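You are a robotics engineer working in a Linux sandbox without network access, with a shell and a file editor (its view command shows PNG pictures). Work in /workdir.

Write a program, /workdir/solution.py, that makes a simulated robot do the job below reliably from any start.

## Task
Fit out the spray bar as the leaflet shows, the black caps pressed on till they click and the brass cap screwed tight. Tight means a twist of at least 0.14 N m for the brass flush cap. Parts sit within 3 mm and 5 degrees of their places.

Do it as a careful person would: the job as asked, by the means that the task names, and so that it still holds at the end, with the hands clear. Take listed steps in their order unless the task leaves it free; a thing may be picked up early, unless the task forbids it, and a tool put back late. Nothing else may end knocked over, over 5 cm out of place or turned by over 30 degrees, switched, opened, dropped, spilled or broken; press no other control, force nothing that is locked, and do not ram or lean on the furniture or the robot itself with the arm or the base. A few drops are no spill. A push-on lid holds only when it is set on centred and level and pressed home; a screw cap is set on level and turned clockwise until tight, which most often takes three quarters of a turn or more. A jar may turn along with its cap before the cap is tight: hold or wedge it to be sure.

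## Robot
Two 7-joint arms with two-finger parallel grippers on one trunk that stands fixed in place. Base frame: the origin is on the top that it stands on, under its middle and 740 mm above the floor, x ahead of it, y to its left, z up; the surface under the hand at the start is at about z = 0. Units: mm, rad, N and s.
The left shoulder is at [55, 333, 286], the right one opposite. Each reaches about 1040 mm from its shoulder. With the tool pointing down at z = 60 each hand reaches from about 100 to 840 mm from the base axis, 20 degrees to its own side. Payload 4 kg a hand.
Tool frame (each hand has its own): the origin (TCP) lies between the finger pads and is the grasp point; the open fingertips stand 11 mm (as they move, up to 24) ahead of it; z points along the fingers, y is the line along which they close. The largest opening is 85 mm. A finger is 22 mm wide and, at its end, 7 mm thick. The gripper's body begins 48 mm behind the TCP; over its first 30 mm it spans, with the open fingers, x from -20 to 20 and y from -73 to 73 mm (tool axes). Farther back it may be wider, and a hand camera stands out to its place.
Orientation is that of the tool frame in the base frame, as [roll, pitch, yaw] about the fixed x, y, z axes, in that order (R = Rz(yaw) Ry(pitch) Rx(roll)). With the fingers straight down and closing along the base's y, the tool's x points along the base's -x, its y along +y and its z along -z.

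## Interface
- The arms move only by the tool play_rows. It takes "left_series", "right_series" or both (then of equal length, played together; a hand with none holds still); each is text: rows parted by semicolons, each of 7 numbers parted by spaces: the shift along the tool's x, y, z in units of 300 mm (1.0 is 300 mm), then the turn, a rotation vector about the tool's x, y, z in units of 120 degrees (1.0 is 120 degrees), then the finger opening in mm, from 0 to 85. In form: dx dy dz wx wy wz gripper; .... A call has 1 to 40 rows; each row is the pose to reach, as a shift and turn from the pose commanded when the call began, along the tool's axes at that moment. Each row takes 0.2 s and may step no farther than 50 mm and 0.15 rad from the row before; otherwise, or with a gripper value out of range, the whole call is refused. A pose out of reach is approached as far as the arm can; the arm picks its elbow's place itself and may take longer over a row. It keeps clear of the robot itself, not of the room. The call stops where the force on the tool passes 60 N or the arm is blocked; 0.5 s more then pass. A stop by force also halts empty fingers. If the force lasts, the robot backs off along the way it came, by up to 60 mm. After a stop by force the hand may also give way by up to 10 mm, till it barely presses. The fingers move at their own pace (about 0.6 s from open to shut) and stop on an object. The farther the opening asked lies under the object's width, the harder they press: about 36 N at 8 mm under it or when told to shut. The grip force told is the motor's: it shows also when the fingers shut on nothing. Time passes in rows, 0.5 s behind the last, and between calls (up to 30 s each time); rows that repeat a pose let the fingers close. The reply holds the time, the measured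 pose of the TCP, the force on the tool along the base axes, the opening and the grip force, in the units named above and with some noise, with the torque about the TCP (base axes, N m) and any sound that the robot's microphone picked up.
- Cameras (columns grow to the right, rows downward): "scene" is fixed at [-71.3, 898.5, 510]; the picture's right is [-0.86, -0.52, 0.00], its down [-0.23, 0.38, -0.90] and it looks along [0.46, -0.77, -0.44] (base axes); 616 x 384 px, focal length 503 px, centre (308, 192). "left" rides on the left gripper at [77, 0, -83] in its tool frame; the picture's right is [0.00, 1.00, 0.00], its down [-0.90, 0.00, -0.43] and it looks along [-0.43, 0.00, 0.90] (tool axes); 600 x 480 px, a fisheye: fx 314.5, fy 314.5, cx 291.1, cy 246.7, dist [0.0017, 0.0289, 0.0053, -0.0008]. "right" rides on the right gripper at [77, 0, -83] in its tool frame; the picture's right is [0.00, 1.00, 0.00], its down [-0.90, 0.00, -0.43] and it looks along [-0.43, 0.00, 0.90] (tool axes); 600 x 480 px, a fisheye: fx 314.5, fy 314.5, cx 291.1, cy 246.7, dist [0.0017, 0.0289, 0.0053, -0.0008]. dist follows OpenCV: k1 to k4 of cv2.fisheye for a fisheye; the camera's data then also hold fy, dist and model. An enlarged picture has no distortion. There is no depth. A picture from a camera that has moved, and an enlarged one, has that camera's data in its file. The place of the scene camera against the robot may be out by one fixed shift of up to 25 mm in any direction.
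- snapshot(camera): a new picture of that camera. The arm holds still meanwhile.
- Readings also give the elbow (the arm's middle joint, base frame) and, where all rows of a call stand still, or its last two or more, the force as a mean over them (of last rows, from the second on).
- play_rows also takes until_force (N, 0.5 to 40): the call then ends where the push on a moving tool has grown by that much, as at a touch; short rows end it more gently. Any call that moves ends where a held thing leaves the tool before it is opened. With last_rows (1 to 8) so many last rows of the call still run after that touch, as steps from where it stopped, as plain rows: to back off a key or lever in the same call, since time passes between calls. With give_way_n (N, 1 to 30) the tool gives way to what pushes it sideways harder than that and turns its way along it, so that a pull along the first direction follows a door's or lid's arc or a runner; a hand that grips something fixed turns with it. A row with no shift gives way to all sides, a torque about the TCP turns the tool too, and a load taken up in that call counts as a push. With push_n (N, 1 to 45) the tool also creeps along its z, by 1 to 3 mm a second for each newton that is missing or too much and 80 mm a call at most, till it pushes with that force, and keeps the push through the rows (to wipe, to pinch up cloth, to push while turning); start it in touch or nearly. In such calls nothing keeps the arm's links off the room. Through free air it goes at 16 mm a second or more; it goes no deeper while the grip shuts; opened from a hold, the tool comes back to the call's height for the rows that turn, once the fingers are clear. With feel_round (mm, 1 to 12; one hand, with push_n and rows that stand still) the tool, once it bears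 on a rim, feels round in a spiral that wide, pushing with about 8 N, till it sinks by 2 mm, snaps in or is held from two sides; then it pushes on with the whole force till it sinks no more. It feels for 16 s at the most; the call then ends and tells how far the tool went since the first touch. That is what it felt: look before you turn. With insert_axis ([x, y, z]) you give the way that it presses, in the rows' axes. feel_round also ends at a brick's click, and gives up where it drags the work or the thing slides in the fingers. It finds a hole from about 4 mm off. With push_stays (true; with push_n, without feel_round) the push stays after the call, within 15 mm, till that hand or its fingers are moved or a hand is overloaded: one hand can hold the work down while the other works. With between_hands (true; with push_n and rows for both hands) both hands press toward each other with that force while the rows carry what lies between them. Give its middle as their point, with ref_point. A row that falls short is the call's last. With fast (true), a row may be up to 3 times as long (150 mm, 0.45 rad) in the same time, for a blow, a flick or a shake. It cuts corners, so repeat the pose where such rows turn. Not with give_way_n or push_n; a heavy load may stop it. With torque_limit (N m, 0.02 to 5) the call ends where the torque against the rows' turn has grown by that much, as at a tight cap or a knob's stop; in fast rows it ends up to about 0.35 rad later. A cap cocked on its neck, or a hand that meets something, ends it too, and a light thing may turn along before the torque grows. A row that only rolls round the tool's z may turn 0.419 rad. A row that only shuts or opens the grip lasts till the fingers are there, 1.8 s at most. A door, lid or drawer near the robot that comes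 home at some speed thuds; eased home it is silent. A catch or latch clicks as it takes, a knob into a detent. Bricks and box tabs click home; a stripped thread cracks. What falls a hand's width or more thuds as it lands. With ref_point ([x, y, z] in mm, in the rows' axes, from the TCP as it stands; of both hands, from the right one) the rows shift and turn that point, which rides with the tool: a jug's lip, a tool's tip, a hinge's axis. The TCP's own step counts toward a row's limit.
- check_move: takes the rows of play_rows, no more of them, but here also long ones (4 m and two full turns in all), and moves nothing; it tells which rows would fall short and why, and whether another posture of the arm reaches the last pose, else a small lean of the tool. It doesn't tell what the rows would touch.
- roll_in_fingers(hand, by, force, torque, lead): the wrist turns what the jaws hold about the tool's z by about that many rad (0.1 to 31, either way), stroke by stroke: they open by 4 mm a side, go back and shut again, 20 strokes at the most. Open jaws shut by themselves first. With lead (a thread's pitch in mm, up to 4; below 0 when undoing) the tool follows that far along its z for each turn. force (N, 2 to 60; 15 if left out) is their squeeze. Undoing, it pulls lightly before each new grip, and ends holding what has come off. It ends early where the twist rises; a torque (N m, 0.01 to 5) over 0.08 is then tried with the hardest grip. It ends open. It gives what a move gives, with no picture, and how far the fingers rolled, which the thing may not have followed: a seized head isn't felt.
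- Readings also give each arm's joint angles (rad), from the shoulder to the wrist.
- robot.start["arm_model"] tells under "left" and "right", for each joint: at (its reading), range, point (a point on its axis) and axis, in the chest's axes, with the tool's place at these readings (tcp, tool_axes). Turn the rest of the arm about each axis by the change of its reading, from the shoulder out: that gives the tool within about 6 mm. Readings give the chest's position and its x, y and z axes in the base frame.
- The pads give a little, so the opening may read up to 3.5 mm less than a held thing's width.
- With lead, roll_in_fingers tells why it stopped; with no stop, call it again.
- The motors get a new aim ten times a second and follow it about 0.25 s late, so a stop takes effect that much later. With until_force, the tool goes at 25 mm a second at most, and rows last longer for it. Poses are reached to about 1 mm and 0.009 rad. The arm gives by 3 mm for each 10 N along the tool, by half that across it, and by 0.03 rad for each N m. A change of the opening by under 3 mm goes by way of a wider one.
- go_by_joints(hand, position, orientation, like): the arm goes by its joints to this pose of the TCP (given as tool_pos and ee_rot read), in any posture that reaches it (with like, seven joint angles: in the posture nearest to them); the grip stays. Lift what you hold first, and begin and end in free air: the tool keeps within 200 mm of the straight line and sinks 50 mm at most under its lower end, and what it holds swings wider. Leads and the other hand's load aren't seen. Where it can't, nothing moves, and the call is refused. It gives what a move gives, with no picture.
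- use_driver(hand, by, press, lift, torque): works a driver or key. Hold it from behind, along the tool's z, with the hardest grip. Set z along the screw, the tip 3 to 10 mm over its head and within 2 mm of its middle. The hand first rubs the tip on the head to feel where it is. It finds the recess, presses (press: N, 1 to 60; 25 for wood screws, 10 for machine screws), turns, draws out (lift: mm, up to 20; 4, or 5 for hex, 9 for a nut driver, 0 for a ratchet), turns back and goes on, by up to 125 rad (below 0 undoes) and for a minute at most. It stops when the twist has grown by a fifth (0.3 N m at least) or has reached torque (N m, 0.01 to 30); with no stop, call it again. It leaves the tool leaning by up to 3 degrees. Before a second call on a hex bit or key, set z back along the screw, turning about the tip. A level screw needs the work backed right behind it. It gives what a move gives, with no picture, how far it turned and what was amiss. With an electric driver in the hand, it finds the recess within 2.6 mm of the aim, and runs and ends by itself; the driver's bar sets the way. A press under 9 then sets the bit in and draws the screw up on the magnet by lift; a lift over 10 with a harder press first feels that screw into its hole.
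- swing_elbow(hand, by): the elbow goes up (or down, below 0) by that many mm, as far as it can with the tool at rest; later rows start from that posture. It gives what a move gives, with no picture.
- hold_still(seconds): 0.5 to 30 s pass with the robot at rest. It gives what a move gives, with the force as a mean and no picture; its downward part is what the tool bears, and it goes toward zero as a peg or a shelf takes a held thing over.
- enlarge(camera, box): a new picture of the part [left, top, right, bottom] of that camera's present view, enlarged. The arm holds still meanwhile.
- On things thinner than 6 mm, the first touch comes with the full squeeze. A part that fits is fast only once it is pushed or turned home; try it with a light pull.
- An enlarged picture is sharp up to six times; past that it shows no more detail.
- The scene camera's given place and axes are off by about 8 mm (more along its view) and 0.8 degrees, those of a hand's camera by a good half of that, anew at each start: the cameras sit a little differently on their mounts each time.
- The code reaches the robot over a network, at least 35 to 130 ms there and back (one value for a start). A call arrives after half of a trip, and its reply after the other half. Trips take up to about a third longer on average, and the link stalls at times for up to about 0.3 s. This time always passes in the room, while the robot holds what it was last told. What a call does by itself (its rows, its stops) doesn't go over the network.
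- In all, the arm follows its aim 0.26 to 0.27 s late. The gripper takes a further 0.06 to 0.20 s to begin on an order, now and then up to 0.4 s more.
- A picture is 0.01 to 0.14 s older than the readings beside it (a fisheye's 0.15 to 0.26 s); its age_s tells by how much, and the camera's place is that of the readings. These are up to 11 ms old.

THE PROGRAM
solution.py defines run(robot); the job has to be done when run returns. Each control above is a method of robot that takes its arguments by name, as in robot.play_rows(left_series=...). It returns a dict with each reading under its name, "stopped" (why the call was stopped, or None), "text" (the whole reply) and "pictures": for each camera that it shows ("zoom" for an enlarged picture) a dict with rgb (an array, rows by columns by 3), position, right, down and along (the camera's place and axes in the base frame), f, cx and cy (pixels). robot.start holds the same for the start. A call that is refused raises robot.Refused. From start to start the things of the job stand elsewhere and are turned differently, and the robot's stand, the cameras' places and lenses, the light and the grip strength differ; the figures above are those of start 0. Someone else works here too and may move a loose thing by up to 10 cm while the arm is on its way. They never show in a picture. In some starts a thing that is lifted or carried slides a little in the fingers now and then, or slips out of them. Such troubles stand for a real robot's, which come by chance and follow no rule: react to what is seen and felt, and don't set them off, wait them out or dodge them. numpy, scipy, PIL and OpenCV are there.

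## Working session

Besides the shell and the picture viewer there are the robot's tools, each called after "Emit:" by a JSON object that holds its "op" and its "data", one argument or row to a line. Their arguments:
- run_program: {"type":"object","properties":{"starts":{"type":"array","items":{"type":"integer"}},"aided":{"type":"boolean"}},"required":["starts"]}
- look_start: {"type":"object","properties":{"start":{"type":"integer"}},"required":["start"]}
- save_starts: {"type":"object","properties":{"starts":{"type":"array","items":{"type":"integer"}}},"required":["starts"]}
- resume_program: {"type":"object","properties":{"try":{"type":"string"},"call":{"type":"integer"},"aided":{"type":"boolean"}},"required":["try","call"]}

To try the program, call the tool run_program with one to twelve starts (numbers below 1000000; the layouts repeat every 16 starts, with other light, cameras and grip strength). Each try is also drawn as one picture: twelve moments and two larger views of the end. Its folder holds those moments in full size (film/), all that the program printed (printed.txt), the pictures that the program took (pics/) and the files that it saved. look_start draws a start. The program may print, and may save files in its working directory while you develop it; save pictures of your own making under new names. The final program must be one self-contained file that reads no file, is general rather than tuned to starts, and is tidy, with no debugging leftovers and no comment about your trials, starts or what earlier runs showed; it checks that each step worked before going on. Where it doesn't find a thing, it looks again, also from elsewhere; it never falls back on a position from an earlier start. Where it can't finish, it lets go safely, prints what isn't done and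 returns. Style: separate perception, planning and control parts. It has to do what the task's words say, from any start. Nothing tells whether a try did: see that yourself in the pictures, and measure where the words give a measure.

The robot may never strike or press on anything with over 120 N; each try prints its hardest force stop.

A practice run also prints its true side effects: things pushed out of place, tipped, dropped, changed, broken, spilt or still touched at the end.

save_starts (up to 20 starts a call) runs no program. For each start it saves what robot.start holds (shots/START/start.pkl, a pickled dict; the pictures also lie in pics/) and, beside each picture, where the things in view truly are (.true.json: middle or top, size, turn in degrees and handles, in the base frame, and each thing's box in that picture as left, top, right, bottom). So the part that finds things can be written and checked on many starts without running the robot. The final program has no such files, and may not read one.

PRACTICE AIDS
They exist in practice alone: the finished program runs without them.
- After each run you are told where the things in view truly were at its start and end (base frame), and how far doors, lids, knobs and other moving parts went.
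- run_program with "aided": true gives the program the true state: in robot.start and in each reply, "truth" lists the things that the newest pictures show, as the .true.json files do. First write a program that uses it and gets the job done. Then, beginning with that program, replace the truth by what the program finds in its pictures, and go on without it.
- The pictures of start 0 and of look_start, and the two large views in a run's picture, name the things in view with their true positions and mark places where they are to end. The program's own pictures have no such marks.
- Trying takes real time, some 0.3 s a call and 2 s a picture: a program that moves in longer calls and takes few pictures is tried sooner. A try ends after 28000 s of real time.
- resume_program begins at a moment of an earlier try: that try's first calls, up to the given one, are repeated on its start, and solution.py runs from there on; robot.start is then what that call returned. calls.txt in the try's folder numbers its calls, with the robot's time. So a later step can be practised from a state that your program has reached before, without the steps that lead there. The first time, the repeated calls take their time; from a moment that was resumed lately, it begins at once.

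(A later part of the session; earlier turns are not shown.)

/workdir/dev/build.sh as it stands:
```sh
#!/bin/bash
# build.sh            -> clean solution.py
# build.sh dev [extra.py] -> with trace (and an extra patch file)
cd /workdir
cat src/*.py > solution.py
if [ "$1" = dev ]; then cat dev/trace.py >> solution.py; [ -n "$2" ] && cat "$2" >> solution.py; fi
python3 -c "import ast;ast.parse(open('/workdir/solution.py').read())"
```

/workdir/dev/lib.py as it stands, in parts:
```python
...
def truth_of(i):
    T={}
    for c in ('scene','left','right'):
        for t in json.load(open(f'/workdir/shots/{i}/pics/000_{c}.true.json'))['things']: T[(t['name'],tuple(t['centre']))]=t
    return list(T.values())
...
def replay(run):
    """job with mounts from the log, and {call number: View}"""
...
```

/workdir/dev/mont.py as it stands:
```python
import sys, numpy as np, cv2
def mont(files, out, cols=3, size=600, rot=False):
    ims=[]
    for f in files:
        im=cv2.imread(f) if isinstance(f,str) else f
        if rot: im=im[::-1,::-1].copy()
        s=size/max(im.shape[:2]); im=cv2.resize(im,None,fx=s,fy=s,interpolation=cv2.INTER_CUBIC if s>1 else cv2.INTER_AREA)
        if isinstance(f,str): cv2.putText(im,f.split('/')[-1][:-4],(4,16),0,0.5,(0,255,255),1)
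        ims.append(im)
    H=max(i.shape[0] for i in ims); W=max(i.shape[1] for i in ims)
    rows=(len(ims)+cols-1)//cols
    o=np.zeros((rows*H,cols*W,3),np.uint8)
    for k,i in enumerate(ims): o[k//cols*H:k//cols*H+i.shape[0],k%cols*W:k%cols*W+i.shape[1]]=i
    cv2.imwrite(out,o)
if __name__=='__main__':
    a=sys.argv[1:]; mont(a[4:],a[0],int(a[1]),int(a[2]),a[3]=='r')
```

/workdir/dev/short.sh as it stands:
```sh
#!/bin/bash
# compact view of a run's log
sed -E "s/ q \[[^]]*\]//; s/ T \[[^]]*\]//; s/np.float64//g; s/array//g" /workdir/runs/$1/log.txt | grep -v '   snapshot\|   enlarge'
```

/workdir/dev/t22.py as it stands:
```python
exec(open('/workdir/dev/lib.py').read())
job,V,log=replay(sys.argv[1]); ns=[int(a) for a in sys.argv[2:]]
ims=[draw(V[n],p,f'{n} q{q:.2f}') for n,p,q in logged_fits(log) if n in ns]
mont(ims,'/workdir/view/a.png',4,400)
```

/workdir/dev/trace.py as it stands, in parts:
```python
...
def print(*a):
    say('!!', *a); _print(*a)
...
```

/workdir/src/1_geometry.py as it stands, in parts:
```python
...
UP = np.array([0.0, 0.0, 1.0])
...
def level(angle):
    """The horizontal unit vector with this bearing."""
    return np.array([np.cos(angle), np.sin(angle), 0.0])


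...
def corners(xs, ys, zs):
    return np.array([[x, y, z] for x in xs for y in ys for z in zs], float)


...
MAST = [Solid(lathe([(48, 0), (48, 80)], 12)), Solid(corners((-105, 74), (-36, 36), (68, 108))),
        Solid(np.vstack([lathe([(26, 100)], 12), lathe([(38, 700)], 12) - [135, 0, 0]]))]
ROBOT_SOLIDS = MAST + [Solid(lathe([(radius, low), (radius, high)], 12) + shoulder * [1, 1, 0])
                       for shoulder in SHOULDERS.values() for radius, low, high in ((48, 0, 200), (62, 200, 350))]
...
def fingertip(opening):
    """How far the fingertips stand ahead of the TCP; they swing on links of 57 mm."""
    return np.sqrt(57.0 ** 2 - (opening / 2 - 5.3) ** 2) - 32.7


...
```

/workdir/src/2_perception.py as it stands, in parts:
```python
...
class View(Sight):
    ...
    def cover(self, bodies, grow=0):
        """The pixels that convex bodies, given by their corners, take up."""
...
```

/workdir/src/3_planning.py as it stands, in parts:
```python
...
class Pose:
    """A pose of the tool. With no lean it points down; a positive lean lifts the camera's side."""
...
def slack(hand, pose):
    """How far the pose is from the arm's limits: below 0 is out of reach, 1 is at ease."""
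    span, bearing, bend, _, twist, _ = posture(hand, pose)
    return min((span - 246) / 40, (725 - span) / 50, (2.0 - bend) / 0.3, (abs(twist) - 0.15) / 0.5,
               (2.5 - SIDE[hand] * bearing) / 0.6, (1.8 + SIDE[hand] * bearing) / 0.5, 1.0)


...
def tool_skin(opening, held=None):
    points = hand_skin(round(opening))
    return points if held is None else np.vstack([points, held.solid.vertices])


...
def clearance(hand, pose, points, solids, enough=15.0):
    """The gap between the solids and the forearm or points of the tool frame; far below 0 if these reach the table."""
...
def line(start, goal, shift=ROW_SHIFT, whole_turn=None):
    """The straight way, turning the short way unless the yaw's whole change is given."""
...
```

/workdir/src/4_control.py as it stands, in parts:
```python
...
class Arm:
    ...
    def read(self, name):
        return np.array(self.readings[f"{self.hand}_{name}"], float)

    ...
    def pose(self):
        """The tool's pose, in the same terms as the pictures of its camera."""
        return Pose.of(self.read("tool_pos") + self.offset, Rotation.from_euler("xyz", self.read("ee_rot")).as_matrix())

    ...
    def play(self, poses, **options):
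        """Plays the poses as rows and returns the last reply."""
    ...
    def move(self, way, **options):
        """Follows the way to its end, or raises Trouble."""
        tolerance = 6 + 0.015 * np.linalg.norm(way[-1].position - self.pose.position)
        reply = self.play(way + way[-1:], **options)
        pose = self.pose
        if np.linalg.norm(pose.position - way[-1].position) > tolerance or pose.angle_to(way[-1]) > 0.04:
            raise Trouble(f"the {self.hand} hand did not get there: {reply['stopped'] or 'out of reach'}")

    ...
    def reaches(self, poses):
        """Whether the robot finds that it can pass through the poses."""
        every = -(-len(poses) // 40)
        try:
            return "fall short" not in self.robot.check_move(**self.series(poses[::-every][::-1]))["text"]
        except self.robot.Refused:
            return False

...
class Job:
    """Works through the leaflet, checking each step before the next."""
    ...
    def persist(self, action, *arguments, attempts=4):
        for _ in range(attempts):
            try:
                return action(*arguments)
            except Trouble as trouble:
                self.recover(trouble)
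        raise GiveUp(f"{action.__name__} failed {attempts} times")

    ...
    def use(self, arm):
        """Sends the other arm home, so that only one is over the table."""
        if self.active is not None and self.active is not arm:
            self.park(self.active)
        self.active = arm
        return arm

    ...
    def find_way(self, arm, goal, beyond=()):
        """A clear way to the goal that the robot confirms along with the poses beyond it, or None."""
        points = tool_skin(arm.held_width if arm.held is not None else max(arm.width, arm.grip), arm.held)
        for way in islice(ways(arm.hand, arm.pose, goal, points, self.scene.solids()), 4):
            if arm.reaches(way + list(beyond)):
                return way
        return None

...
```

```bash
cd /workdir; n=$(grep -n 'red tip slipped' /tmp/l | head -1 | cut -d: -f1); sed -n "$((n-14)),$((n+22))p" /tmp/l | cut -c1-250;  n=$(grep -n 'near the robot' /tmp/l | head -1 | cut -d: -f1);  sed -n "$((n-4)),$((n+2))p" /tmp/l | cut -c1-300; grep -n "red tip\[ *1[0-9]\.\|red tip\[ *[0-9]\." /tmp/l | cut -c1-150 | head -20; ls runs/019_start103/film
```

```text
266   t=374.3 play l 2  [266.9 190.4 152.8] [ 89.9 -19.5  -0.2] F [0.3, -1.3, -1.0] w 22.0 0.0 
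      fit_on_port Fit(part=blue tip[265.4 199.2  65.5][0.04 0.01 1.  ], quality=0.7875064611434937) 0.1s
> examine (red tip[ 52.6 -76.6   0. ][0. 0. 1.], 'left')
269   t=377.4 play l 10  [109.2 -43.6 152.8] [30.1  0.   0.2] F [-0.1, 0.0, -0.6] w 49.8 0.1 
      locate Fit(part=red tip[ 53.9 -78.5   0. ][-0. -0.  1.], quality=0.9488616585731506) 0.1s
< plan ('left', Grasp(hand='left', pose=[ 55.6 -81.6  36.5][120. -10.   0.], held=red tip[ 2.9  0.  36.5][-0.17  0.   -0.98], width=12.7, opening=26.7), Placing(pose=[265.4  57.7 103.5][450. -10.   0.], port=4)) 1.7s
273   t=385.4 play l 18  [ 58.8 -80.7  71.4] [119.8 -10.   -0.1] F [0.0, 0.0, 0.2] w 26.8 0.1 
      locate Fit(part=red tip[ 53.5 -78.8  -0. ][ 0. -0.  1.], quality=0.9793450236320496) 0.2s
275   t=388.1 play l 8 {'until_force': 5} [ 53.1 -82.1  34.9] [120.3  -9.9  -0.1] F [-0.3, 0.5, 0.3] w 26.8 0.0 
276   t=389.4 play l 1  [ 53.1 -82.1  35. ] [120.3  -9.9  -0. ] F [0.0, 0.0, -0.1] w 13.1 26.9 
      fit_held_part q 0.99 shift [-0.62  0.14  0.69] tilt [-0.  0.  0.] 0.1s
      gauge_held_part excess 0.8 0.1s
278   t=390.7 play l 2  [ 56.9 -82.2  81.9] [120.4  -9.9   0. ] F [0.0, -0.3, 0.2] w 13.1 26.5 
280   t=393.4 play l 9  [260.9  59.5 116.4] [89.9 -9.9  0.4] F [0.2, 0.2, 0.1] w 0.0 21.6 {'stopped': 'row 9 : the held thing left the '}
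!! Trying again: the red tip slipped out of the fingers
  LETGO left red tip 4 foot-port [-4.3  1.4 81.4] F [0.2 0.2 0.1] yaw 90 lean -10
281   t=394.6 play l 1  [260.8  59.4 116.4] [89.9 -9.9  0.3] F [0.0, 0.4, 0.2] w 24.1 0.1 
282   t=395.7 play l 2  [261.3  58.3 149.9] [89.9 -9.8  0.3] F [0.0, -0.5, -0.5] w 24.1 0.0 
283   t=397.2 play l 4  [259.9  59.  227.8] [89.9 -9.8  0.3] F [0.0, -0.5, -0.9] w 24.1 0.1 
> examine (red tip[ 21.3 -53.4   0. ][0. 0. 1.], 'left')
286   t=401.1 play l 12  [ 90.6 -44.1 153.7] [9.9 0.1 0.3] F [-0.1, -0.4, 0.1] w 49.9 0.1 
      locate Fit(part=red tip[ 27.8 -48.8  11.9][-0.95 -0.2  -0.26], quality=0.5729718208312988) 0.2s
289     check left hand would fall short: row 9, 10 (row 9: the arm would meet the robot's body; short by 4.0 mm and 0.0 rad; another posture of the arm reaches the last pose)
290     check left hand would fall short: row 10, 11 (row 10: the arm would meet the robot's body; short by 5.0 mm and 0.0 rad; another posture of the arm reaches the last pose)
291     check left hand would fall short: row 11, 12 (row 11: the arm would meet the robot's body; short by 4.0 mm and 0.0 rad; another posture of the arm reaches the last pose)
292     check left hand would fall short: row 12, 13 (row 12: the arm would meet the robot's body; short by 6.0 mm and 0.0 rad; another posture of the arm reaches the last pose)
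!! Trying again: no way to take a red tip
293   t=416.4 play l 1  [ 90.8 -44.  153.8] [10.   0.1  0.2] F [0.7, -0.6, 0.3] w 55.8 0.1 
294   t=417.9 play l 4  [ 89.8 -41.7 231.1] [10.   0.1 -0.2] F [-0.3, 0.3, 0.5] w 55.8 0.1 
> examine (blue tip[ 250.6 -306.4    0. ][0. 0. 1.], 'right')
297   t=422.3 play l 14  [372.  445.8 378. ] [90.   0.  -0.2] F [0.3, 0.0, 0.7] w 55.8 0.0 
299   t=424.6 play r 7  [ 274.5 -370.4  154.1] [-70.    0.2   0. ] F [0.2, 0.5, 0.6] w 50.2 0.1 
      locate Fit(part=blue tip[ 250.3 -309.2   -0. ][ 0. -0.  1.], quality=0.9607888460159302) 0.1s
< plan ('right', Grasp(hand='right', pose=[ 255.2 -303.3   37.4][230. -20.   0.], held=blue tip[ 5.6  0.  37.8][-0.34  0.   -0.94], width=12.7, opening=26.7), Placing(pose=[264.6  99.1 104.4][450. -20.   0.], port=3)) 0.5s
303   t=429.4 play r 10  [ 256.1 -301.5   71. ] [-130.3  -20.2    0.3] F [0.2, 0.2, -0.2] w 26.4 0.1 
      locate Fit(part=blue tip[ 250.8 -309.1   -0. ][0. 0. 1.], quality=0.9766597151756287) 0.3s
305   t=432.1 play r 8 {'until_force': 5} [ 256.6 -305.    38.4] [-129.7  -19.9   -0.1] F [-0.6, 0.2, 0.3] w 26.4 0.0 
542   t=841.4 swin r 1 {'by': 200} [110.  -81.3 131.5] [-18.4  12.1   0. ] F [0.7, 0.6, 0.4] w 49.9 0.1 {'right hand out of reach, approached as far as the arm can': 'row 1'}
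544   t=844.7 play r 13  [ 368.8 -443.6  379.6] [-90.3   0.    0.2] F [-0.1, -0.1, 0.3] w 49.9 0.0 
< plan ('left', Grasp(hand='left', pose=[ 16.3 -60.5  28.1][102. -12.   0.], held=red tip[ -5.3 -12.5  17.7][0.05 0.97 0.25], width=(26.877145190820585), opening=(40.877145190820585)), Placing(pose=[ 210.2 -141.1   28. ][270. -12.   0.], port=None)) 7.7s
546   t=850.0 play l 23  [ 62.4 -54.6  79.8] [101.  -11.5  -0.4] F [0.4, 0.4, -0.1] w 40.8 0.1 {'stopped': 'row 23: the arm was blocked (arm', 'stops so far': 1}
!! Trying again: the left hand did not get there: stopped in row 23 (left hand): the arm was blocked (arm near the robot's body); the commanded pose is now the measured one
547   t=851.0 play l 1  [ 63.4 -54.7  80.1] [101.  -11.4  -0.3] F [0.5, 0.5, -0.4] w 46.7 0.0 {'stops so far': 1}
548   t=852.5 play l 3  [ 63.9 -56.8 150.5] [101.  -11.4  -0.3] F [0.5, -0.1, -1.8] w 46.7 0.1 {'stops so far': 1}
254:< plan ('left', Grasp(hand='left', pose=[ 55.6 -81.6  36.5][120. -10.   0.], held=red tip[ 2.9  0.  36.5][-0.17  0.   -0.98], width=12.7, opening=
304:< plan ('right', Grasp(hand='right', pose=[ 316.3 -400.9   36.5][ 90. -10.   0.], held=red tip[ 2.9  0.  36.5][-0.17  0.   -0.98], width=12.7, ope
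314:> seat (red tip[ 1.9  0.  34.9][-0.18 -0.   -0.98], Placing(pose=[264.5  56.4 101.6][450. -10.   0.], port=4), ([264.53,  60.74,  63.4 ]), ([-0.2 
00_0s.png
01_45s.png
02_68s.png
03_116s.png
04_148s.png
05_216s.png
06_269s.png
07_373s.png
08_465s.png
09_650s.png
10_767s.png
11_894s.png
```

```bash
cd /workdir; for n in $(grep -n 'get there: out of' /tmp/l | head -2 | cut -d: -f1); do sed -n "$((n-9)),$((n))p" /tmp/l | cut -c1-330; echo; done; cat > dev/t23.py <<'E'
exec(open('/workdir/dev/lib.py').read())
job,V,log=replay(sys.argv[1]); ns=[int(a) for a in sys.argv[2:]]
ims=[]
for n in ns:
    v=V[n]; im=cv2.convertScaleAbs(v.rgb[:,:,::-1].copy(),alpha=1.3)
    for s in ROBOT_SOLIDS:
        m=v.cover([s.vertices]).astype(np.uint8); cs,_=cv2.findContours(m,cv2.RETR_LIST,cv2.CHAIN_APPROX_NONE); cv2.drawContours(im,cs,-1,(0,255,255),1)
    ims.append(im)
mont(ims,'/workdir/view/a.png',3,640)
E
cd dev; python3 t23.py 019_start103 287 288 274
```

```text
341   t=477.9 play r 22  [173.1 -18.6 138.6] [-110.8    3.    -0. ] F [-0.6, 0.6, 0.3] w 50.1 0.1 
342   t=481.5 play r 15  [110.6 -67.2 131. ] [-10.   12.    0.2] F [0.3, -0.2, -0.2] w 50.1 0.1 
      locate Fit(part=red tip[ 26.8 -49.3  11.9][-0.95 -0.2  -0.26], quality=0.6932230591773987) 0.2s
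345   t=494.4 swin r 1 {'by': 200} [110.6 -67.1 131. ] [-10.1  12.    0.1] F [-0.4, 1.6, 0.1] w 50.1 0.0 {'right hand out of reach, approached as far as the arm can': 'row 1'}
347   t=497.8 play r 13  [ 372.1 -447.   381.7] [-89.9  -0.1   0. ] F [0.2, -0.1, -1.0] w 50.1 0.0 
< plan ('left', Grasp(hand='left', pose=[ 16.4 -60.5  28.1][102. -12.   0.], held=red tip[ -5.3 -12.5  17.7][0.05 0.97 0.25], width=(26.877027845385495), opening=(40.8770278453855)), Placing(pose=[ 210.2 -141.1   28. ][270. -12.   0.], port=None)) 8.6s
349   t=503.2 play l 23  [ 11.4 -63.8  65.2] [101.7 -12.2   0.2] F [-0.7, -0.3, 0.1] w 40.6 0.1 
      locate Fit(part=red tip[ 28.2 -48.4  11.9][-0.95 -0.2  -0.26], quality=0.9051348567008972) 0.2s
351   t=504.4 play l 8 {'until_force': 5} [ 13.8 -62.1  63.1] [101.7 -12.2   0.3] F [0.4, 0.6, 0.6] w 40.6 0.2 {'left hand out of reach, approached as far as the arm can': "row 1 (row 1: the arm would meet the robot's body; short by 9.0 mm and 0.0 rad)"}
!! Trying again: the left hand did not get there: out of reach

> examine (red tip[ 28.1 -48.6  11.9][-0.95 -0.2  -0.26], 'right')
386   t=559.3 play r 15  [106.6 -82.1 130.6] [-18.7  12.   -0.1] F [-0.4, 0.0, -0.6] w 50.1 0.1 
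      locate Fit(part=red tip[ 26.5 -49.3  11.9][-0.95 -0.2  -0.26], quality=0.7030789256095886) 0.2s
389   t=570.4 swin r 1 {'by': 200} [106.8 -82.2 130.7] [-18.8  12.1  -0.1] F [0.0, 0.2, -0.5] w 50.1 0.1 {'right hand out of reach, approached as far as the arm can': 'row 1'}
391   t=573.8 play r 13  [ 367.4 -442.5  379.8] [-90.1   0.   -0. ] F [1.1, 0.1, 0.5] w 50.1 0.0 
< plan ('left', Grasp(hand='left', pose=[ 16.1 -60.5  28.1][102. -12.   0.], held=red tip[ -5.3 -12.5  17.7][0.05 0.97 0.25], width=(26.877072235690793), opening=(40.87707223569079)), Placing(pose=[ 210.2 -141.1   28. ][270. -12.   0.], port=None)) 7.9s
393   t=579.2 play l 23  [ 17.2 -63.4  63.2] [101.8 -11.9  -0.2] F [0.3, -0.9, -0.6] w 41.4 0.1 
      locate Fit(part=red tip[ 27.8 -48.5  11.9][-0.95 -0.2  -0.26], quality=0.9157596230506897) 0.2s
395   t=580.4 play l 8 {'until_force': 5} [ 17.4 -63.2  62.4] [101.8 -11.9  -0.1] F [-0.1, 0.0, 0.0] w 41.4 0.2 {'left hand out of reach, approached as far as the arm can': "row 1 (row 1: the arm would meet the robot's body; short by 8.0 mm and 0.0 rad)"}
!! Trying again: the left hand did not get there: out of reach
```

View /workdir/view/a.png

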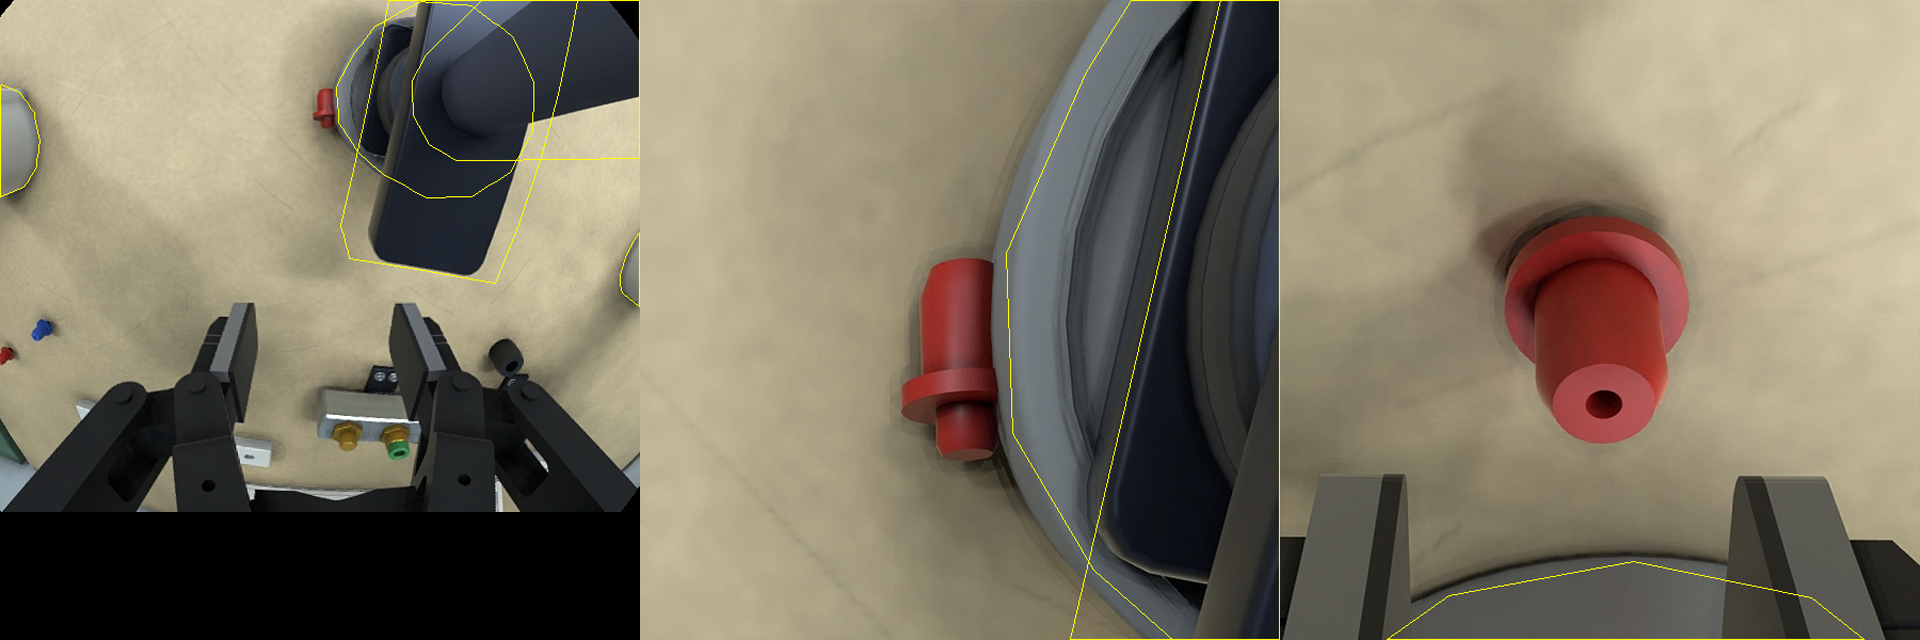

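```bash
cd /workdir; cat dev/resume.sh dev/x_resume.py dev/t17.py dev/sub.py; grep -n STATE runs/019_start103/log.txt; sed -n '278,286p' runs/019_start103/calls.txt | cut -c1-150
```

```text
#!/bin/bash
# resume.sh RUN FIRST LAST [extra.py] : builds a solution.py that goes on from that step of the run
cd /workdir; dev/build.sh dev dev/x_resume.py
python3 - "$@" >> solution.py <<'P'
import sys,base64,pickle
run,a,b=sys.argv[1:4]; blob=open(f'runs/{run}/state_{a}.pkl','rb').read()
print(f'STATE={base64.b64encode(blob)!r}\nFIRST,LAST={a},{b}')
sys.stderr.write('call %d\n'%pickle.loads(blob)['n'])
P
[ -n "$4" ] && cat "$4" >> solution.py; true

def _resume(self):
    import base64
    st = pickle.loads(base64.b64decode(STATE)); sc = self.scene
    for h, a in self.arms.items():
        a.camera.mount, a.camera.table_tints = st['mounts'][h], st['tints'][h]
        a.camera.lens, a.camera.size = st['lens'][h]; a.grip, a.offset = st['grips'][h], st['offsets'][h]
        sc.bars[h] = sc.bar = Bar(*st['bars'][h])
    self.active = self.arms[st['active']]
    for k, v in st['readings'].items(): self.active.readings.setdefault(k, v)
    sc.leaflet, sc.table, sc.wall, sc.racks = st['leaflet'], Solid(st['table']), [Solid(w) for w in st['wall']], st['racks']
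    sc.loose = {Part(k, f, a): e for k, f, a, e in st['loose']}
    sc.loose = {p: e for p, e in sc.loose.items() if sc.is_plausible(p)}
    sc.fitted = [[sc.bar.seated(k, i) for k in s] for i, s in enumerate(st['fitted'])]
    self.surveys = 1
    for step in STEPS[FIRST:min(LAST+1, 3)]: self.do_step(step)
    if LAST >= 3: self.persist(self.fit_flush_cap)
Job.run = _resume
_cam = Arm.__init__
def _arm(self, robot, hand, readings):
    robot.start.setdefault('pictures', {})
    if robot.start['pictures'] is None: robot.start['pictures'] = {}
    robot.start['pictures'].setdefault(hand, dict(rgb=np.zeros((480, 600, 3))))
    _cam(self, robot, hand, readings)
Arm.__init__ = _arm
from lib import *
Part.__repr__ = lambda p: '%s%s%s' % (p.kind, p.foot.round(1), p.axis.round(2))
Pose.__repr__ = lambda p: '%s%s' % (p.position.round(1), np.degrees(p.angles).round(0))
def scene_of(run,k):
    st=pickle.load(open(f'/workdir/runs/{run}/state_{k}.pkl','rb')); sc=Scene()
    for h in SIDE: sc.bars[h]=sc.bar=Bar(*st['bars'][h])
    sc.leaflet, sc.table, sc.wall, sc.racks = st['leaflet'], Solid(st['table']), [Solid(w) for w in st['wall']], st['racks']
    sc.loose = {Part(k, f, a): e for k, f, a, e in st['loose']}
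    sc.fitted = [[sc.bar.seated(k, i) for k in s] for i, s in enumerate(st['fitted'])]
    return sc
def test(sc,p,ports=(0,),depth=0):
    for q in list(sc.loose):
        if apart(p,q)<22: del sc.loose[q]
    hand=hand_for(p.middle,'right'); t=time.time()
    g,pl=next(tasks(p,{h:home(h,sc.wall) for h in SIDE},hand,sc,ports),(None,None))
    if g is None: print(' '*depth*4,p,'NONE','%.1fs'%(time.time()-t)); return
    w=next(ways(g.hand,g.pose.raised(50),pl.pose.raised(40),tool_skin(g.width,g.held),sc.solids()),None)
    print(' '*depth*4,p,'|',*g[:3],round(g.width,1),'fl %.1f'%free_length(g.held,g.width),'|',*pl,w and len(w),'%.1fs'%(time.time()-t))
    if pl.port is None and depth<2: test(sc,pl.pose.to_room(g.held),ports,depth+1)
if __name__=='__main__':
    test(scene_of('014_start7',0),Part('strainer',[381.5,347.9,6.2],[-.71,.67,.19]),(0,1,2))
    sc=scene_of('014_start6',1)
    test(sc,Part('red tip',[414.9,-40.6,11.9],[.48,.84,-.26]),(0,4))
    for a in range(6):
      for ports in ((0,),(4,)): test(sc,resting_poses('red tip',np.array([493,-119.]),[a*1.05])[2],ports)
def sub(f,a,b,n=1):
    f='/workdir/src/'+{'g':'1_geometry','p':'2_perception','l':'3_planning','c':'4_control'}[f]+'.py'
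    s=open(f).read(); assert s.count(a)>=1,(f,a); assert n==0 or s.count(a)==n,(f,a,s.count(a)); open(f,'w').write(s.replace(a,b))
def between(f,a,z,b):
    """replace from the start of a up to (not including) z"""
    f='/workdir/src/'+{'g':'1_geometry','p':'2_perception','l':'3_planning','c':'4_control'}[f]+'.py'
    s=open(f).read(); assert s.count(a)==1,(a,s.count(a)); i=s.index(a); j=s.index(z,i) if z else len(s); open(f,'w').write(s[:i]+b+s[j:])
52:STATE 0 after call 56
270:STATE 1 after call 227
278 390.7 s play_rows
279 390.9 s check_move
280 393.4 s play_rows
281 394.6 s play_rows
282 395.7 s play_rows
283 397.2 s play_rows
284 397.3 s snapshot
285 398.0 s check_move
286 401.1 s play_rows
```

```bash
cd /workdir; cat > dev/x_guard.py <<'E'

def _guard(self):
    self.persist(self.get_ready)
    for hand, az in (('right', 75), ('left', 75), ('left', 35)):
        arm = self.use(self.arms[hand]); out = level(np.radians(az))
        for flip, lean in ((0, -12), (0, -25), (0, -38), (1, 45), (1, 60)):
            yaw, lean_r = np.radians(az + 180 + 180 * flip), np.radians(lean)
            arm.grip = 36
            def at(r, z=2.0):
                p = Pose(np.zeros(3), yaw, lean_r)
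                pts = corners((-11, 11), (0,), (fingertip(30),)) @ p.rotation.T
                return Pose(out * (r - (pts @ out).min()) + UP * (z - pts[:, 2].min()), yaw, lean_r)
            gap = [round(clearance(hand, at(r), tool_skin(36), MAST, 40), 1) for r in (50, 60)]
            way = self.find_way(arm, at(85, 30))
            if way is None: print(hand, az, lean, 'no way', round(slack(hand, at(50)), 2)); continue
            try:
                arm.move(way); arm.move(line(arm.pose, at(85)), until_force=5)
                chk = [r for r in range(40, 84, 2) if arm.reaches(line(arm.pose, at(r), 10))]
                rep = arm.play(line(arm.pose, at(44), 3), until_force=4)
                pts = corners((-11, 11), (0,), (fingertip(30),)) @ arm.pose.rotation.T + arm.pose.position
                print(hand, az, lean, 'model gap at 50/60', gap, 'check min r', chk[:1], 'got r %.1f' % (pts @ out).min(), 'model gap %.1f' % clearance(hand, arm.pose, tool_skin(36), MAST, 40),
                      (rep['stopped'] or '')[:60], [v[-70:] for k, v in rep.items() if 'out of reach' in k])
                arm.play(line(arm.pose, at(85, 30), 15))
            except Trouble as t: print(hand, az, lean, t)
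Job.run = _guard
E
dev/build.sh dev dev/x_guard.py; cd dev; python3 -c "
exec(open('lib.py').read())
print([(t['name'],t['centre']) for t in truth_of(7) if np.hypot(*t['centre'][:2])<330])"
```

```text
[('nozzle strainer', [188.0, 258.0, 15.0]), ('nozzle strainer', [95.0, 227.0, 15.0]), ('blue nozzle tip', [131.0, 181.0, 13.0]), ('red nozzle tip', [53.0, -79.0, 13.0]), ('quick cap', [301.0, 108.0, 13.0]), ('quick cap', [192.0, 167.0, 13.0]), ('quick cap', [280.0, -104.0, 13.0])]
```

Emit:
{"op": "run_program", "data": {
  "starts": [7]
}}

```text
start 7: the program ran to its end; ended at 89 s after 165 calls; force stops 0; side effects: none; picture: runs/022_start7/film.png
truly, at the start (base frame, mm): nozzle strainer middle [451.0, 618.0, 15.0], turned 18.0 degrees; red nozzle tip middle [317.0, -397.0, 13.0], turned -179.0 degrees; nozzle strainer middle [260.0, 421.0, 15.0], turned 150.0 degrees; blue nozzle tip middle [251.0, -309.0, 13.0], turned -111.0 degrees; nozzle strainer middle [188.0, 258.0, 15.0], turned 6.0 degrees; yellow nozzle tip middle [369.0, 90.0, 13.0], turned 158.0 degrees; nozzle strainer middle [95.0, 227.0, 15.0], turned -120.0 degrees; blue nozzle tip middle [131.0, 181.0, 13.0], turned -69.0 degrees; nozzle strainer middle [371.0, 357.0, 9.0], turned 47.0 degrees; red nozzle tip middle [53.0, -79.0, 13.0], turned 9.0 degrees; quick cap middle [362.0, 159.0, 13.0], turned 56.0 degrees; quick cap middle [301.0, 108.0, 13.0], turned 168.0 degrees; quick cap middle [315.0, 325.0, 13.0], turned -111.0 degrees; quick cap middle [192.0, 167.0, 13.0], turned -39.0 degrees; quick cap middle [280.0, -104.0, 13.0], turned -146.0 degrees; brass flush cap middle [570.0, -154.0, 11.0], turned 152.0 degrees
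truly, at the end (base frame, mm): nozzle strainer middle [451.0, 618.0, 15.0], turned 18.0 degrees; red nozzle tip middle [317.0, -397.0, 13.0], turned -179.0 degrees; nozzle strainer middle [260.0, 421.0, 15.0], turned 150.0 degrees; blue nozzle tip middle [251.0, -309.0, 13.0], turned -111.0 degrees; nozzle strainer middle [188.0, 258.0, 15.0], turned 6.0 degrees; yellow nozzle tip middle [369.0, 90.0, 13.0], turned 158.0 degrees; blue nozzle tip middle [131.0, 181.0, 13.0], turned -69.0 degrees; nozzle strainer middle [371.0, 357.0, 9.0], turned 47.0 degrees; red nozzle tip middle [53.0, -79.0, 13.0], turned 9.0 degrees; quick cap middle [362.0, 159.0, 13.0], turned 56.0 degrees; quick cap middle [301.0, 108.0, 13.0], turned 168.0 degrees; quick cap middle [315.0, 325.0, 13.0], turned -111.0 degrees; quick cap middle [192.0, 167.0, 13.0], turned -39.0 degrees; quick cap middle [280.0, -104.0, 13.0], turned -146.0 degrees; brass flush cap middle [570.0, -154.0, 11.0], turned 152.0 degrees; strainer holder middle [411.0, 394.0, 12.0], turned -98.0 degrees
right 75 -12 model gap at 50/60 [np.float64(0.2), np.float64(5.4)] check min r [46] got r 46.0 model gap -1.4  [" 14: the arm would meet the robot's body; short by 3.0 mm and 0.0 rad)"]
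right 75 -25 model gap at 50/60 [np.float64(6.2), np.float64(14.8)] check min r [42] got r 45.1 model gap 1.6  []
right 75 -38 no way 0.49
right 75 45 no way 0.04
right 75 60 no way 0.04
left 75 -12 no way -0.88
left 75 -25 no way -2.69
left 75 -38 no way -4.22
left 75 45 no way -4.55
left 75 60 no way -3.35
left 35 -12 model gap at 50/60 [np.float64(-16.0), np.float64(-10.3)] check min r [46] got r 48.0 model gap -16.9  []
left 35 -25 model gap at 50/60 [np.float64(-6.6), np.float64(-1.7)] check min r [42] got r 85.1 model gap 14.8  ['oint 4 at its end (1 is at the shoulder); short by 3.0 mm and 0.0 rad)']
left 35 -38 model gap at 50/60 [np.float64(0.0), np.float64(5.9)] check min r [40] got r 44.6 model gap -1.8  []
left 35 45 the left hand did not get there: stopped in row 29 (left hand): the arm was blocked (hand on something outside); the commanded pose is now the measured one
left 35 60 no way 0.2
Not done: strainer on port 1, strainer on port 2, strainer on port 3, strainer on port 4, strainer on port 5, red tip on port 1, blue tip on port 2, yellow tip on port 3, blue tip on port 4, red tip on port 5, black cap on port 1, black cap on port 2, black cap on port 3, black cap on port 4, black cap on port 5, brass cap on port 6, tightening the brass cap.
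sim 90 s, real 58 s, cpu 5 s, calls 165
```

```bash
cd /workdir; for r in runs/016* runs/017* runs/018* runs/019*; do echo "$(basename $r) $(grep -c 'slipped' $r/printed.txt) slips, $(grep -c 'Trying' $r/printed.txt) troubles, $(tail -1 $r/printed.txt)"; done; cat runs/01[6789]*/printed.txt | grep Trying | sed -E 's/(red|blue|yellow) tip/tip/; s/left|right/X/g; s/row [0-9]+//; s/port [0-9]//' | cut -c1-100 | sort | uniq -c | sort -rn
```

```text
016_start10 0 slips, 1 troubles, sim 674 s, real 635 s, cpu 103 s, calls 522
016_start11 0 slips, 2 troubles, sim 753 s, real 688 s, cpu 104 s, calls 558
016_start6 0 slips, 0 troubles, sim 660 s, real 589 s, cpu 73 s, calls 499
016_start7 0 slips, 3 troubles, sim 751 s, real 671 s, cpu 91 s, calls 577
017_start0 0 slips, 1 troubles, sim 657 s, real 629 s, cpu 72 s, calls 505
017_start2 0 slips, 1 troubles, sim 671 s, real 628 s, cpu 79 s, calls 514
017_start3 0 slips, 0 troubles, sim 650 s, real 672 s, cpu 75 s, calls 503
017_start4 0 slips, 1 troubles, sim 673 s, real 602 s, cpu 74 s, calls 506
017_start5 0 slips, 0 troubles, sim 642 s, real 611 s, cpu 87 s, calls 530
017_start8 1 slips, 1 troubles, sim 846 s, real 819 s, cpu 110 s, calls 563
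018_start13 0 slips, 1 troubles, sim 622 s, real 583 s, cpu 90 s, calls 499
018_start14 0 slips, 0 troubles, sim 608 s, real 575 s, cpu 85 s, calls 471
018_start15 0 slips, 2 troubles, sim 660 s, real 621 s, cpu 100 s, calls 518
018_start17 0 slips, 0 troubles, sim 617 s, real 555 s, cpu 80 s, calls 481
018_start28 0 slips, 1 troubles, sim 667 s, real 608 s, cpu 99 s, calls 506
018_start9 0 slips, 0 troubles, sim 560 s, real 517 s, cpu 76 s, calls 471
019_start102 0 slips, 0 troubles, sim 599 s, real 611 s, cpu 79 s, calls 492
019_start103 2 slips, 18 troubles, sim 894 s, real 928 s, cpu 262 s, calls 570
019_start106 1 slips, 17 troubles, sim 1006 s, real 965 s, cpu 234 s, calls 713
019_start108 0 slips, 4 troubles, sim 23 s, real 12 s, cpu 1 s, calls 18
019_start110 0 slips, 0 troubles, sim 851 s, real 847 s, cpu 138 s, calls 649
019_start111 2 slips, 4 troubles, sim 755 s, real 758 s, cpu 137 s, calls 561
019_start97 0 slips, 0 troubles, sim 646 s, real 662 s, cpu 79 s, calls 489
019_start99 0 slips, 0 troubles, sim 708 s, real 757 s, cpu 109 s, calls 579
     11 Trying again: no way to take a tip
      7 Trying again: the X hand did not get there: out of reach
      5 Trying again: the black cap is not under the hand
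      4 Trying again: what looked like a black cap is none
      4 Trying again: no clear way for the X hand
      3 Trying again: the tip is not under the hand
      3 Trying again: the strainer slipped out of the fingers
      3 Trying again: no way to take a black cap
      2 Trying again: the tip slipped out of the fingers
      2 Trying again: the strainer is not under the hand
      2 Trying again: the fingers missed the tip
      2 Trying again: the X hand did not get there: stopped in  (X hand): the force on the tool passed its l
      2 Trying again: the X hand did not get there: stopped in  (X hand): the arm was blocked (hand on somet
      1 Trying again: the tip does not sit on 
      1 Trying again: the black cap slipped out of the fingers
      1 Trying again: the X hand did not get there: stopped in  (X hand): the arm was blocked (arm near the 
      1 Trying again: no way to take a strainer
      1 Trying again: no way to bring the black cap on to a port
      1 Trying again: a strainer is no longer where it was
      1 Trying again: a black cap is no longer where it was
```

```bash
cd /workdir; for r in 110 99 111; do echo == $r; dev/short.sh 019_start$r | grep -E '^(> search|< survey|> put_down|!!|> screw|< screw|STATE)' | cut -c1-420; done
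```

```text
== 110
< survey ([[-154.0, 630.0], [646.0, 626.0], [-159.0, -662.0], [641.0, -666.0]], [('black cap', 123, -168), ('black cap', 145, -52), ('black cap', 347, 29), ('black cap', 480, -296), ('black cap', 509, 352), ('blue tip', 139, -302), ('blue tip', 188, -408), ('brass cap', 201, -229), ('red tip', 217, -275), ('red tip', 257, -246), ('strainer', 131, 136), ('strainer', 242, 222), ('strainer', 245, 107), ('strainer', 267,
STATE 0 after call 57
< survey ([[-154.0, 628.0], [642.0, 628.0], [-154.0, -664.0], [642.0, -664.0]], [('black cap', 126, -170), ('black cap', 147, -50), ('black cap', 349, 31), ('black cap', 482, -294), ('black cap', 510, 350), ('blue tip', 141, -302), ('blue tip', 189, -405), ('brass cap', 202, -228), ('red tip', 217, -275), ('red tip', 257, -246), ('strainer', 132, 129), ('strainer', 243, 219), ('strainer', 247, 101), ('strainer', 267,
< survey ([[-355.0, 629.0], [641.0, 630.0], [-355.0, -667.0], [641.0, -666.0]], [('black cap', 126, -170), ('black cap', 147, -50), ('black cap', 345, 26), ('black cap', 479, -296), ('black cap', 508, 353), ('blue tip', 141, -302), ('blue tip', 189, -405), ('brass cap', 202, -228), ('red tip', 217, -275), ('red tip', 257, -246), ('strainer', 132, 129), ('strainer', 241, 222), ('strainer', 247, 101), ('strainer', 267,
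< survey ([[-156.0, 624.0], [640.0, 627.0], [-151.0, -668.0], [645.0, -665.0]], [('black cap', 129, -167), ('black cap', 151, -60), ('black cap', 347, 29), ('black cap', 483, -300), ('black cap', 509, 353), ('blue tip', 141, -302), ('blue tip', 188, -408), ('brass cap', 206, -229), ('red tip', 217, -275), ('red tip', 261, -246), ('strainer', 252, 109), ('strainer', 286, -56), ('yellow tip', 127, -448)]) 7.4s
< survey ([[-154.0, 624.0], [642.0, 624.0], [-154.0, -664.0], [642.0, -664.0]], [('black cap', 126, -169), ('black cap', 147, -57), ('black cap', 351, 25), ('black cap', 483, -294), ('black cap', 511, 351), ('blue tip', 141, -302), ('blue tip', 188, -406), ('brass cap', 202, -228), ('red tip', 217, -275), ('red tip', 257, -247), ('strainer', 288, -62), ('yellow tip', 128, -445)]) 6.9s
> search {4: 'strainer'}
< survey ([[-349.0, 630.0], [647.0, 626.0], [-354.0, -666.0], [642.0, -670.0]], [('black cap', 126, -169), ('black cap', 147, -57), ('black cap', 351, 25), ('black cap', 478, -297), ('black cap', 508, 352), ('blue tip', 141, -302), ('blue tip', 188, -406), ('brass cap', 202, -228), ('red tip', 217, -275), ('red tip', 257, -247), ('strainer', 285, -57), ('yellow tip', 128, -445)]) 6.8s
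< survey ([[-154.0, 628.0], [642.0, 628.0], [-154.0, -664.0], [642.0, -664.0]], [('black cap', 122, -174), ('black cap', 145, -53), ('black cap', 347, 26), ('black cap', 480, -297), ('black cap', 509, 352), ('blue tip', 141, -302), ('blue tip', 188, -408), ('brass cap', 127, -448), ('brass cap', 201, -229), ('red tip', 217, -275), ('red tip', 256, -246), ('strainer', 287, -60)]) 6.8s
< survey ([[-154.0, 628.0], [642.0, 628.0], [-154.0, -664.0], [642.0, -664.0]], [('black cap', 127, -169), ('black cap', 148, -48), ('black cap', 350, 32), ('black cap', 483, -294), ('black cap', 511, 351), ('blue tip', 142, -302), ('blue tip', 189, -405), ('brass cap', 202, -227), ('red tip', 217, -275), ('red tip', 257, -246), ('strainer', 288, -55), ('yellow tip', 128, -445)]) 7.1s
STATE 1 after call 326
STATE 2 after call 437
STATE 3 after call 554
> screw [ 214.5 -134.2   84.7][319.   0.   0.]
< screw 0.21000000000000002 0.2s
!! The spray bar is fitted out; the brass cap took a twist of 0.21 N m.
== 99
< survey ([[-46.0, 1582.0], [750.0, 1579.0], [-55.0, -466.0], [741.0, -469.0]], [('black cap', 114, -76), ('black cap', 189, 338), ('black cap', 264, 204), ('black cap', 280, 375), ('black cap', 419, 104), ('blue tip', 247, -41), ('blue tip', 505, -89), ('brass cap', 332, -300), ('red tip', 289, -57), ('red tip', 324, -166), ('strainer', 332, 448), ('strainer', 384, 214), ('strainer', 414, 284), ('strainer', 453, 196
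STATE 0 after call 55
< survey ([[-53.0, 1581.0], [743.0, 1582.0], [-53.0, -471.0], [743.0, -470.0]], [('black cap', 115, -74), ('black cap', 191, 337), ('black cap', 262, 199), ('black cap', 280, 377), ('black cap', 421, 106), ('black cap', 534, 834), ('blue tip', 246, -42), ('blue tip', 504, -90), ('brass cap', 331, -300), ('red tip', 288, -58), ('red tip', 323, -165), ('strainer', 331, 449), ('strainer', 414, 284), ('strainer', 454, 19
< survey ([[-50.0, 1580.0], [746.0, 1580.0], [-50.0, -468.0], [746.0, -468.0]], [('black cap', 22, 827), ('black cap', 115, -74), ('black cap', 191, 337), ('black cap', 262, 199), ('black cap', 279, 373), ('black cap', 418, 106), ('black cap', 534, 834), ('blue tip', 246, -42), ('blue tip', 505, -89), ('brass cap', 333, -300), ('brass cap', 345, -10), ('red tip', 288, -58), ('red tip', 326, -168), ('strainer', 454, 1
< survey ([[-46.0, 1582.0], [750.0, 1579.0], [-55.0, -466.0], [741.0, -469.0]], [('black cap', 22, 827), ('black cap', 115, -74), ('black cap', 191, 337), ('black cap', 262, 199), ('black cap', 279, 373), ('black cap', 418, 105), ('black cap', 534, 834), ('blue tip', 247, -40), ('blue tip', 505, -89), ('brass cap', 331, -300), ('red tip', 289, -57), ('red tip', 323, -167), ('strainer', 454, 199), ('yellow tip', 343, 
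> search {4: 'strainer'}
< survey ([[-46.0, 1584.0], [750.0, 1581.0], [-55.0, -472.0], [741.0, -475.0]], [('black cap', 22, 827), ('black cap', 116, -75), ('black cap', 191, 337), ('black cap', 222, 830), ('black cap', 262, 199), ('black cap', 279, 373), ('black cap', 421, 106), ('black cap', 527, 833), ('blue tip', 248, -39), ('blue tip', 504, -90), ('brass cap', 331, -300), ('red tip', 290, -55), ('red tip', 323, -164), ('strainer', 454, 1
STATE 1 after call 256
STATE 2 after call 371
STATE 3 after call 496
> screw [314.2  65.   84.7][319.   0.   0.]
< screw 0.21000000000000002 0.2s
!! The spray bar is fitted out; the brass cap took a twist of 0.21 N m.
== 111
< survey ([[-49.0, 1534.0], [747.0, 1533.0], [-53.0, -470.0], [743.0, -471.0]], [('black cap', 222, -78), ('black cap', 237, 78), ('black cap', 414, 140), ('black cap', 462, 290), ('black cap', 541, 567), ('blue tip', 257, 168), ('blue tip', 370, 188), ('brass cap', 563, -143), ('red tip', 283, -174), ('red tip', 365, -81), ('strainer', 201, 274), ('strainer', 275, 386), ('strainer', 290, 332), ('strainer', 384, 306)
STATE 0 after call 56
!! Trying again: the strainer slipped out of the fingers
> put_down 
!! Trying again: no way to take a strainer
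STATE 1 after call 219
!! Trying again: the red tip is not under the hand
STATE 2 after call 341
!! Trying again: the black cap slipped out of the fingers
STATE 3 after call 475
> screw [314.6  64.1  84.7][319.   0.   0.]
< screw 0.21000000000000002 0.2s
!! The spray bar is fitted out; the brass cap took a twist of 0.21 N m.
```

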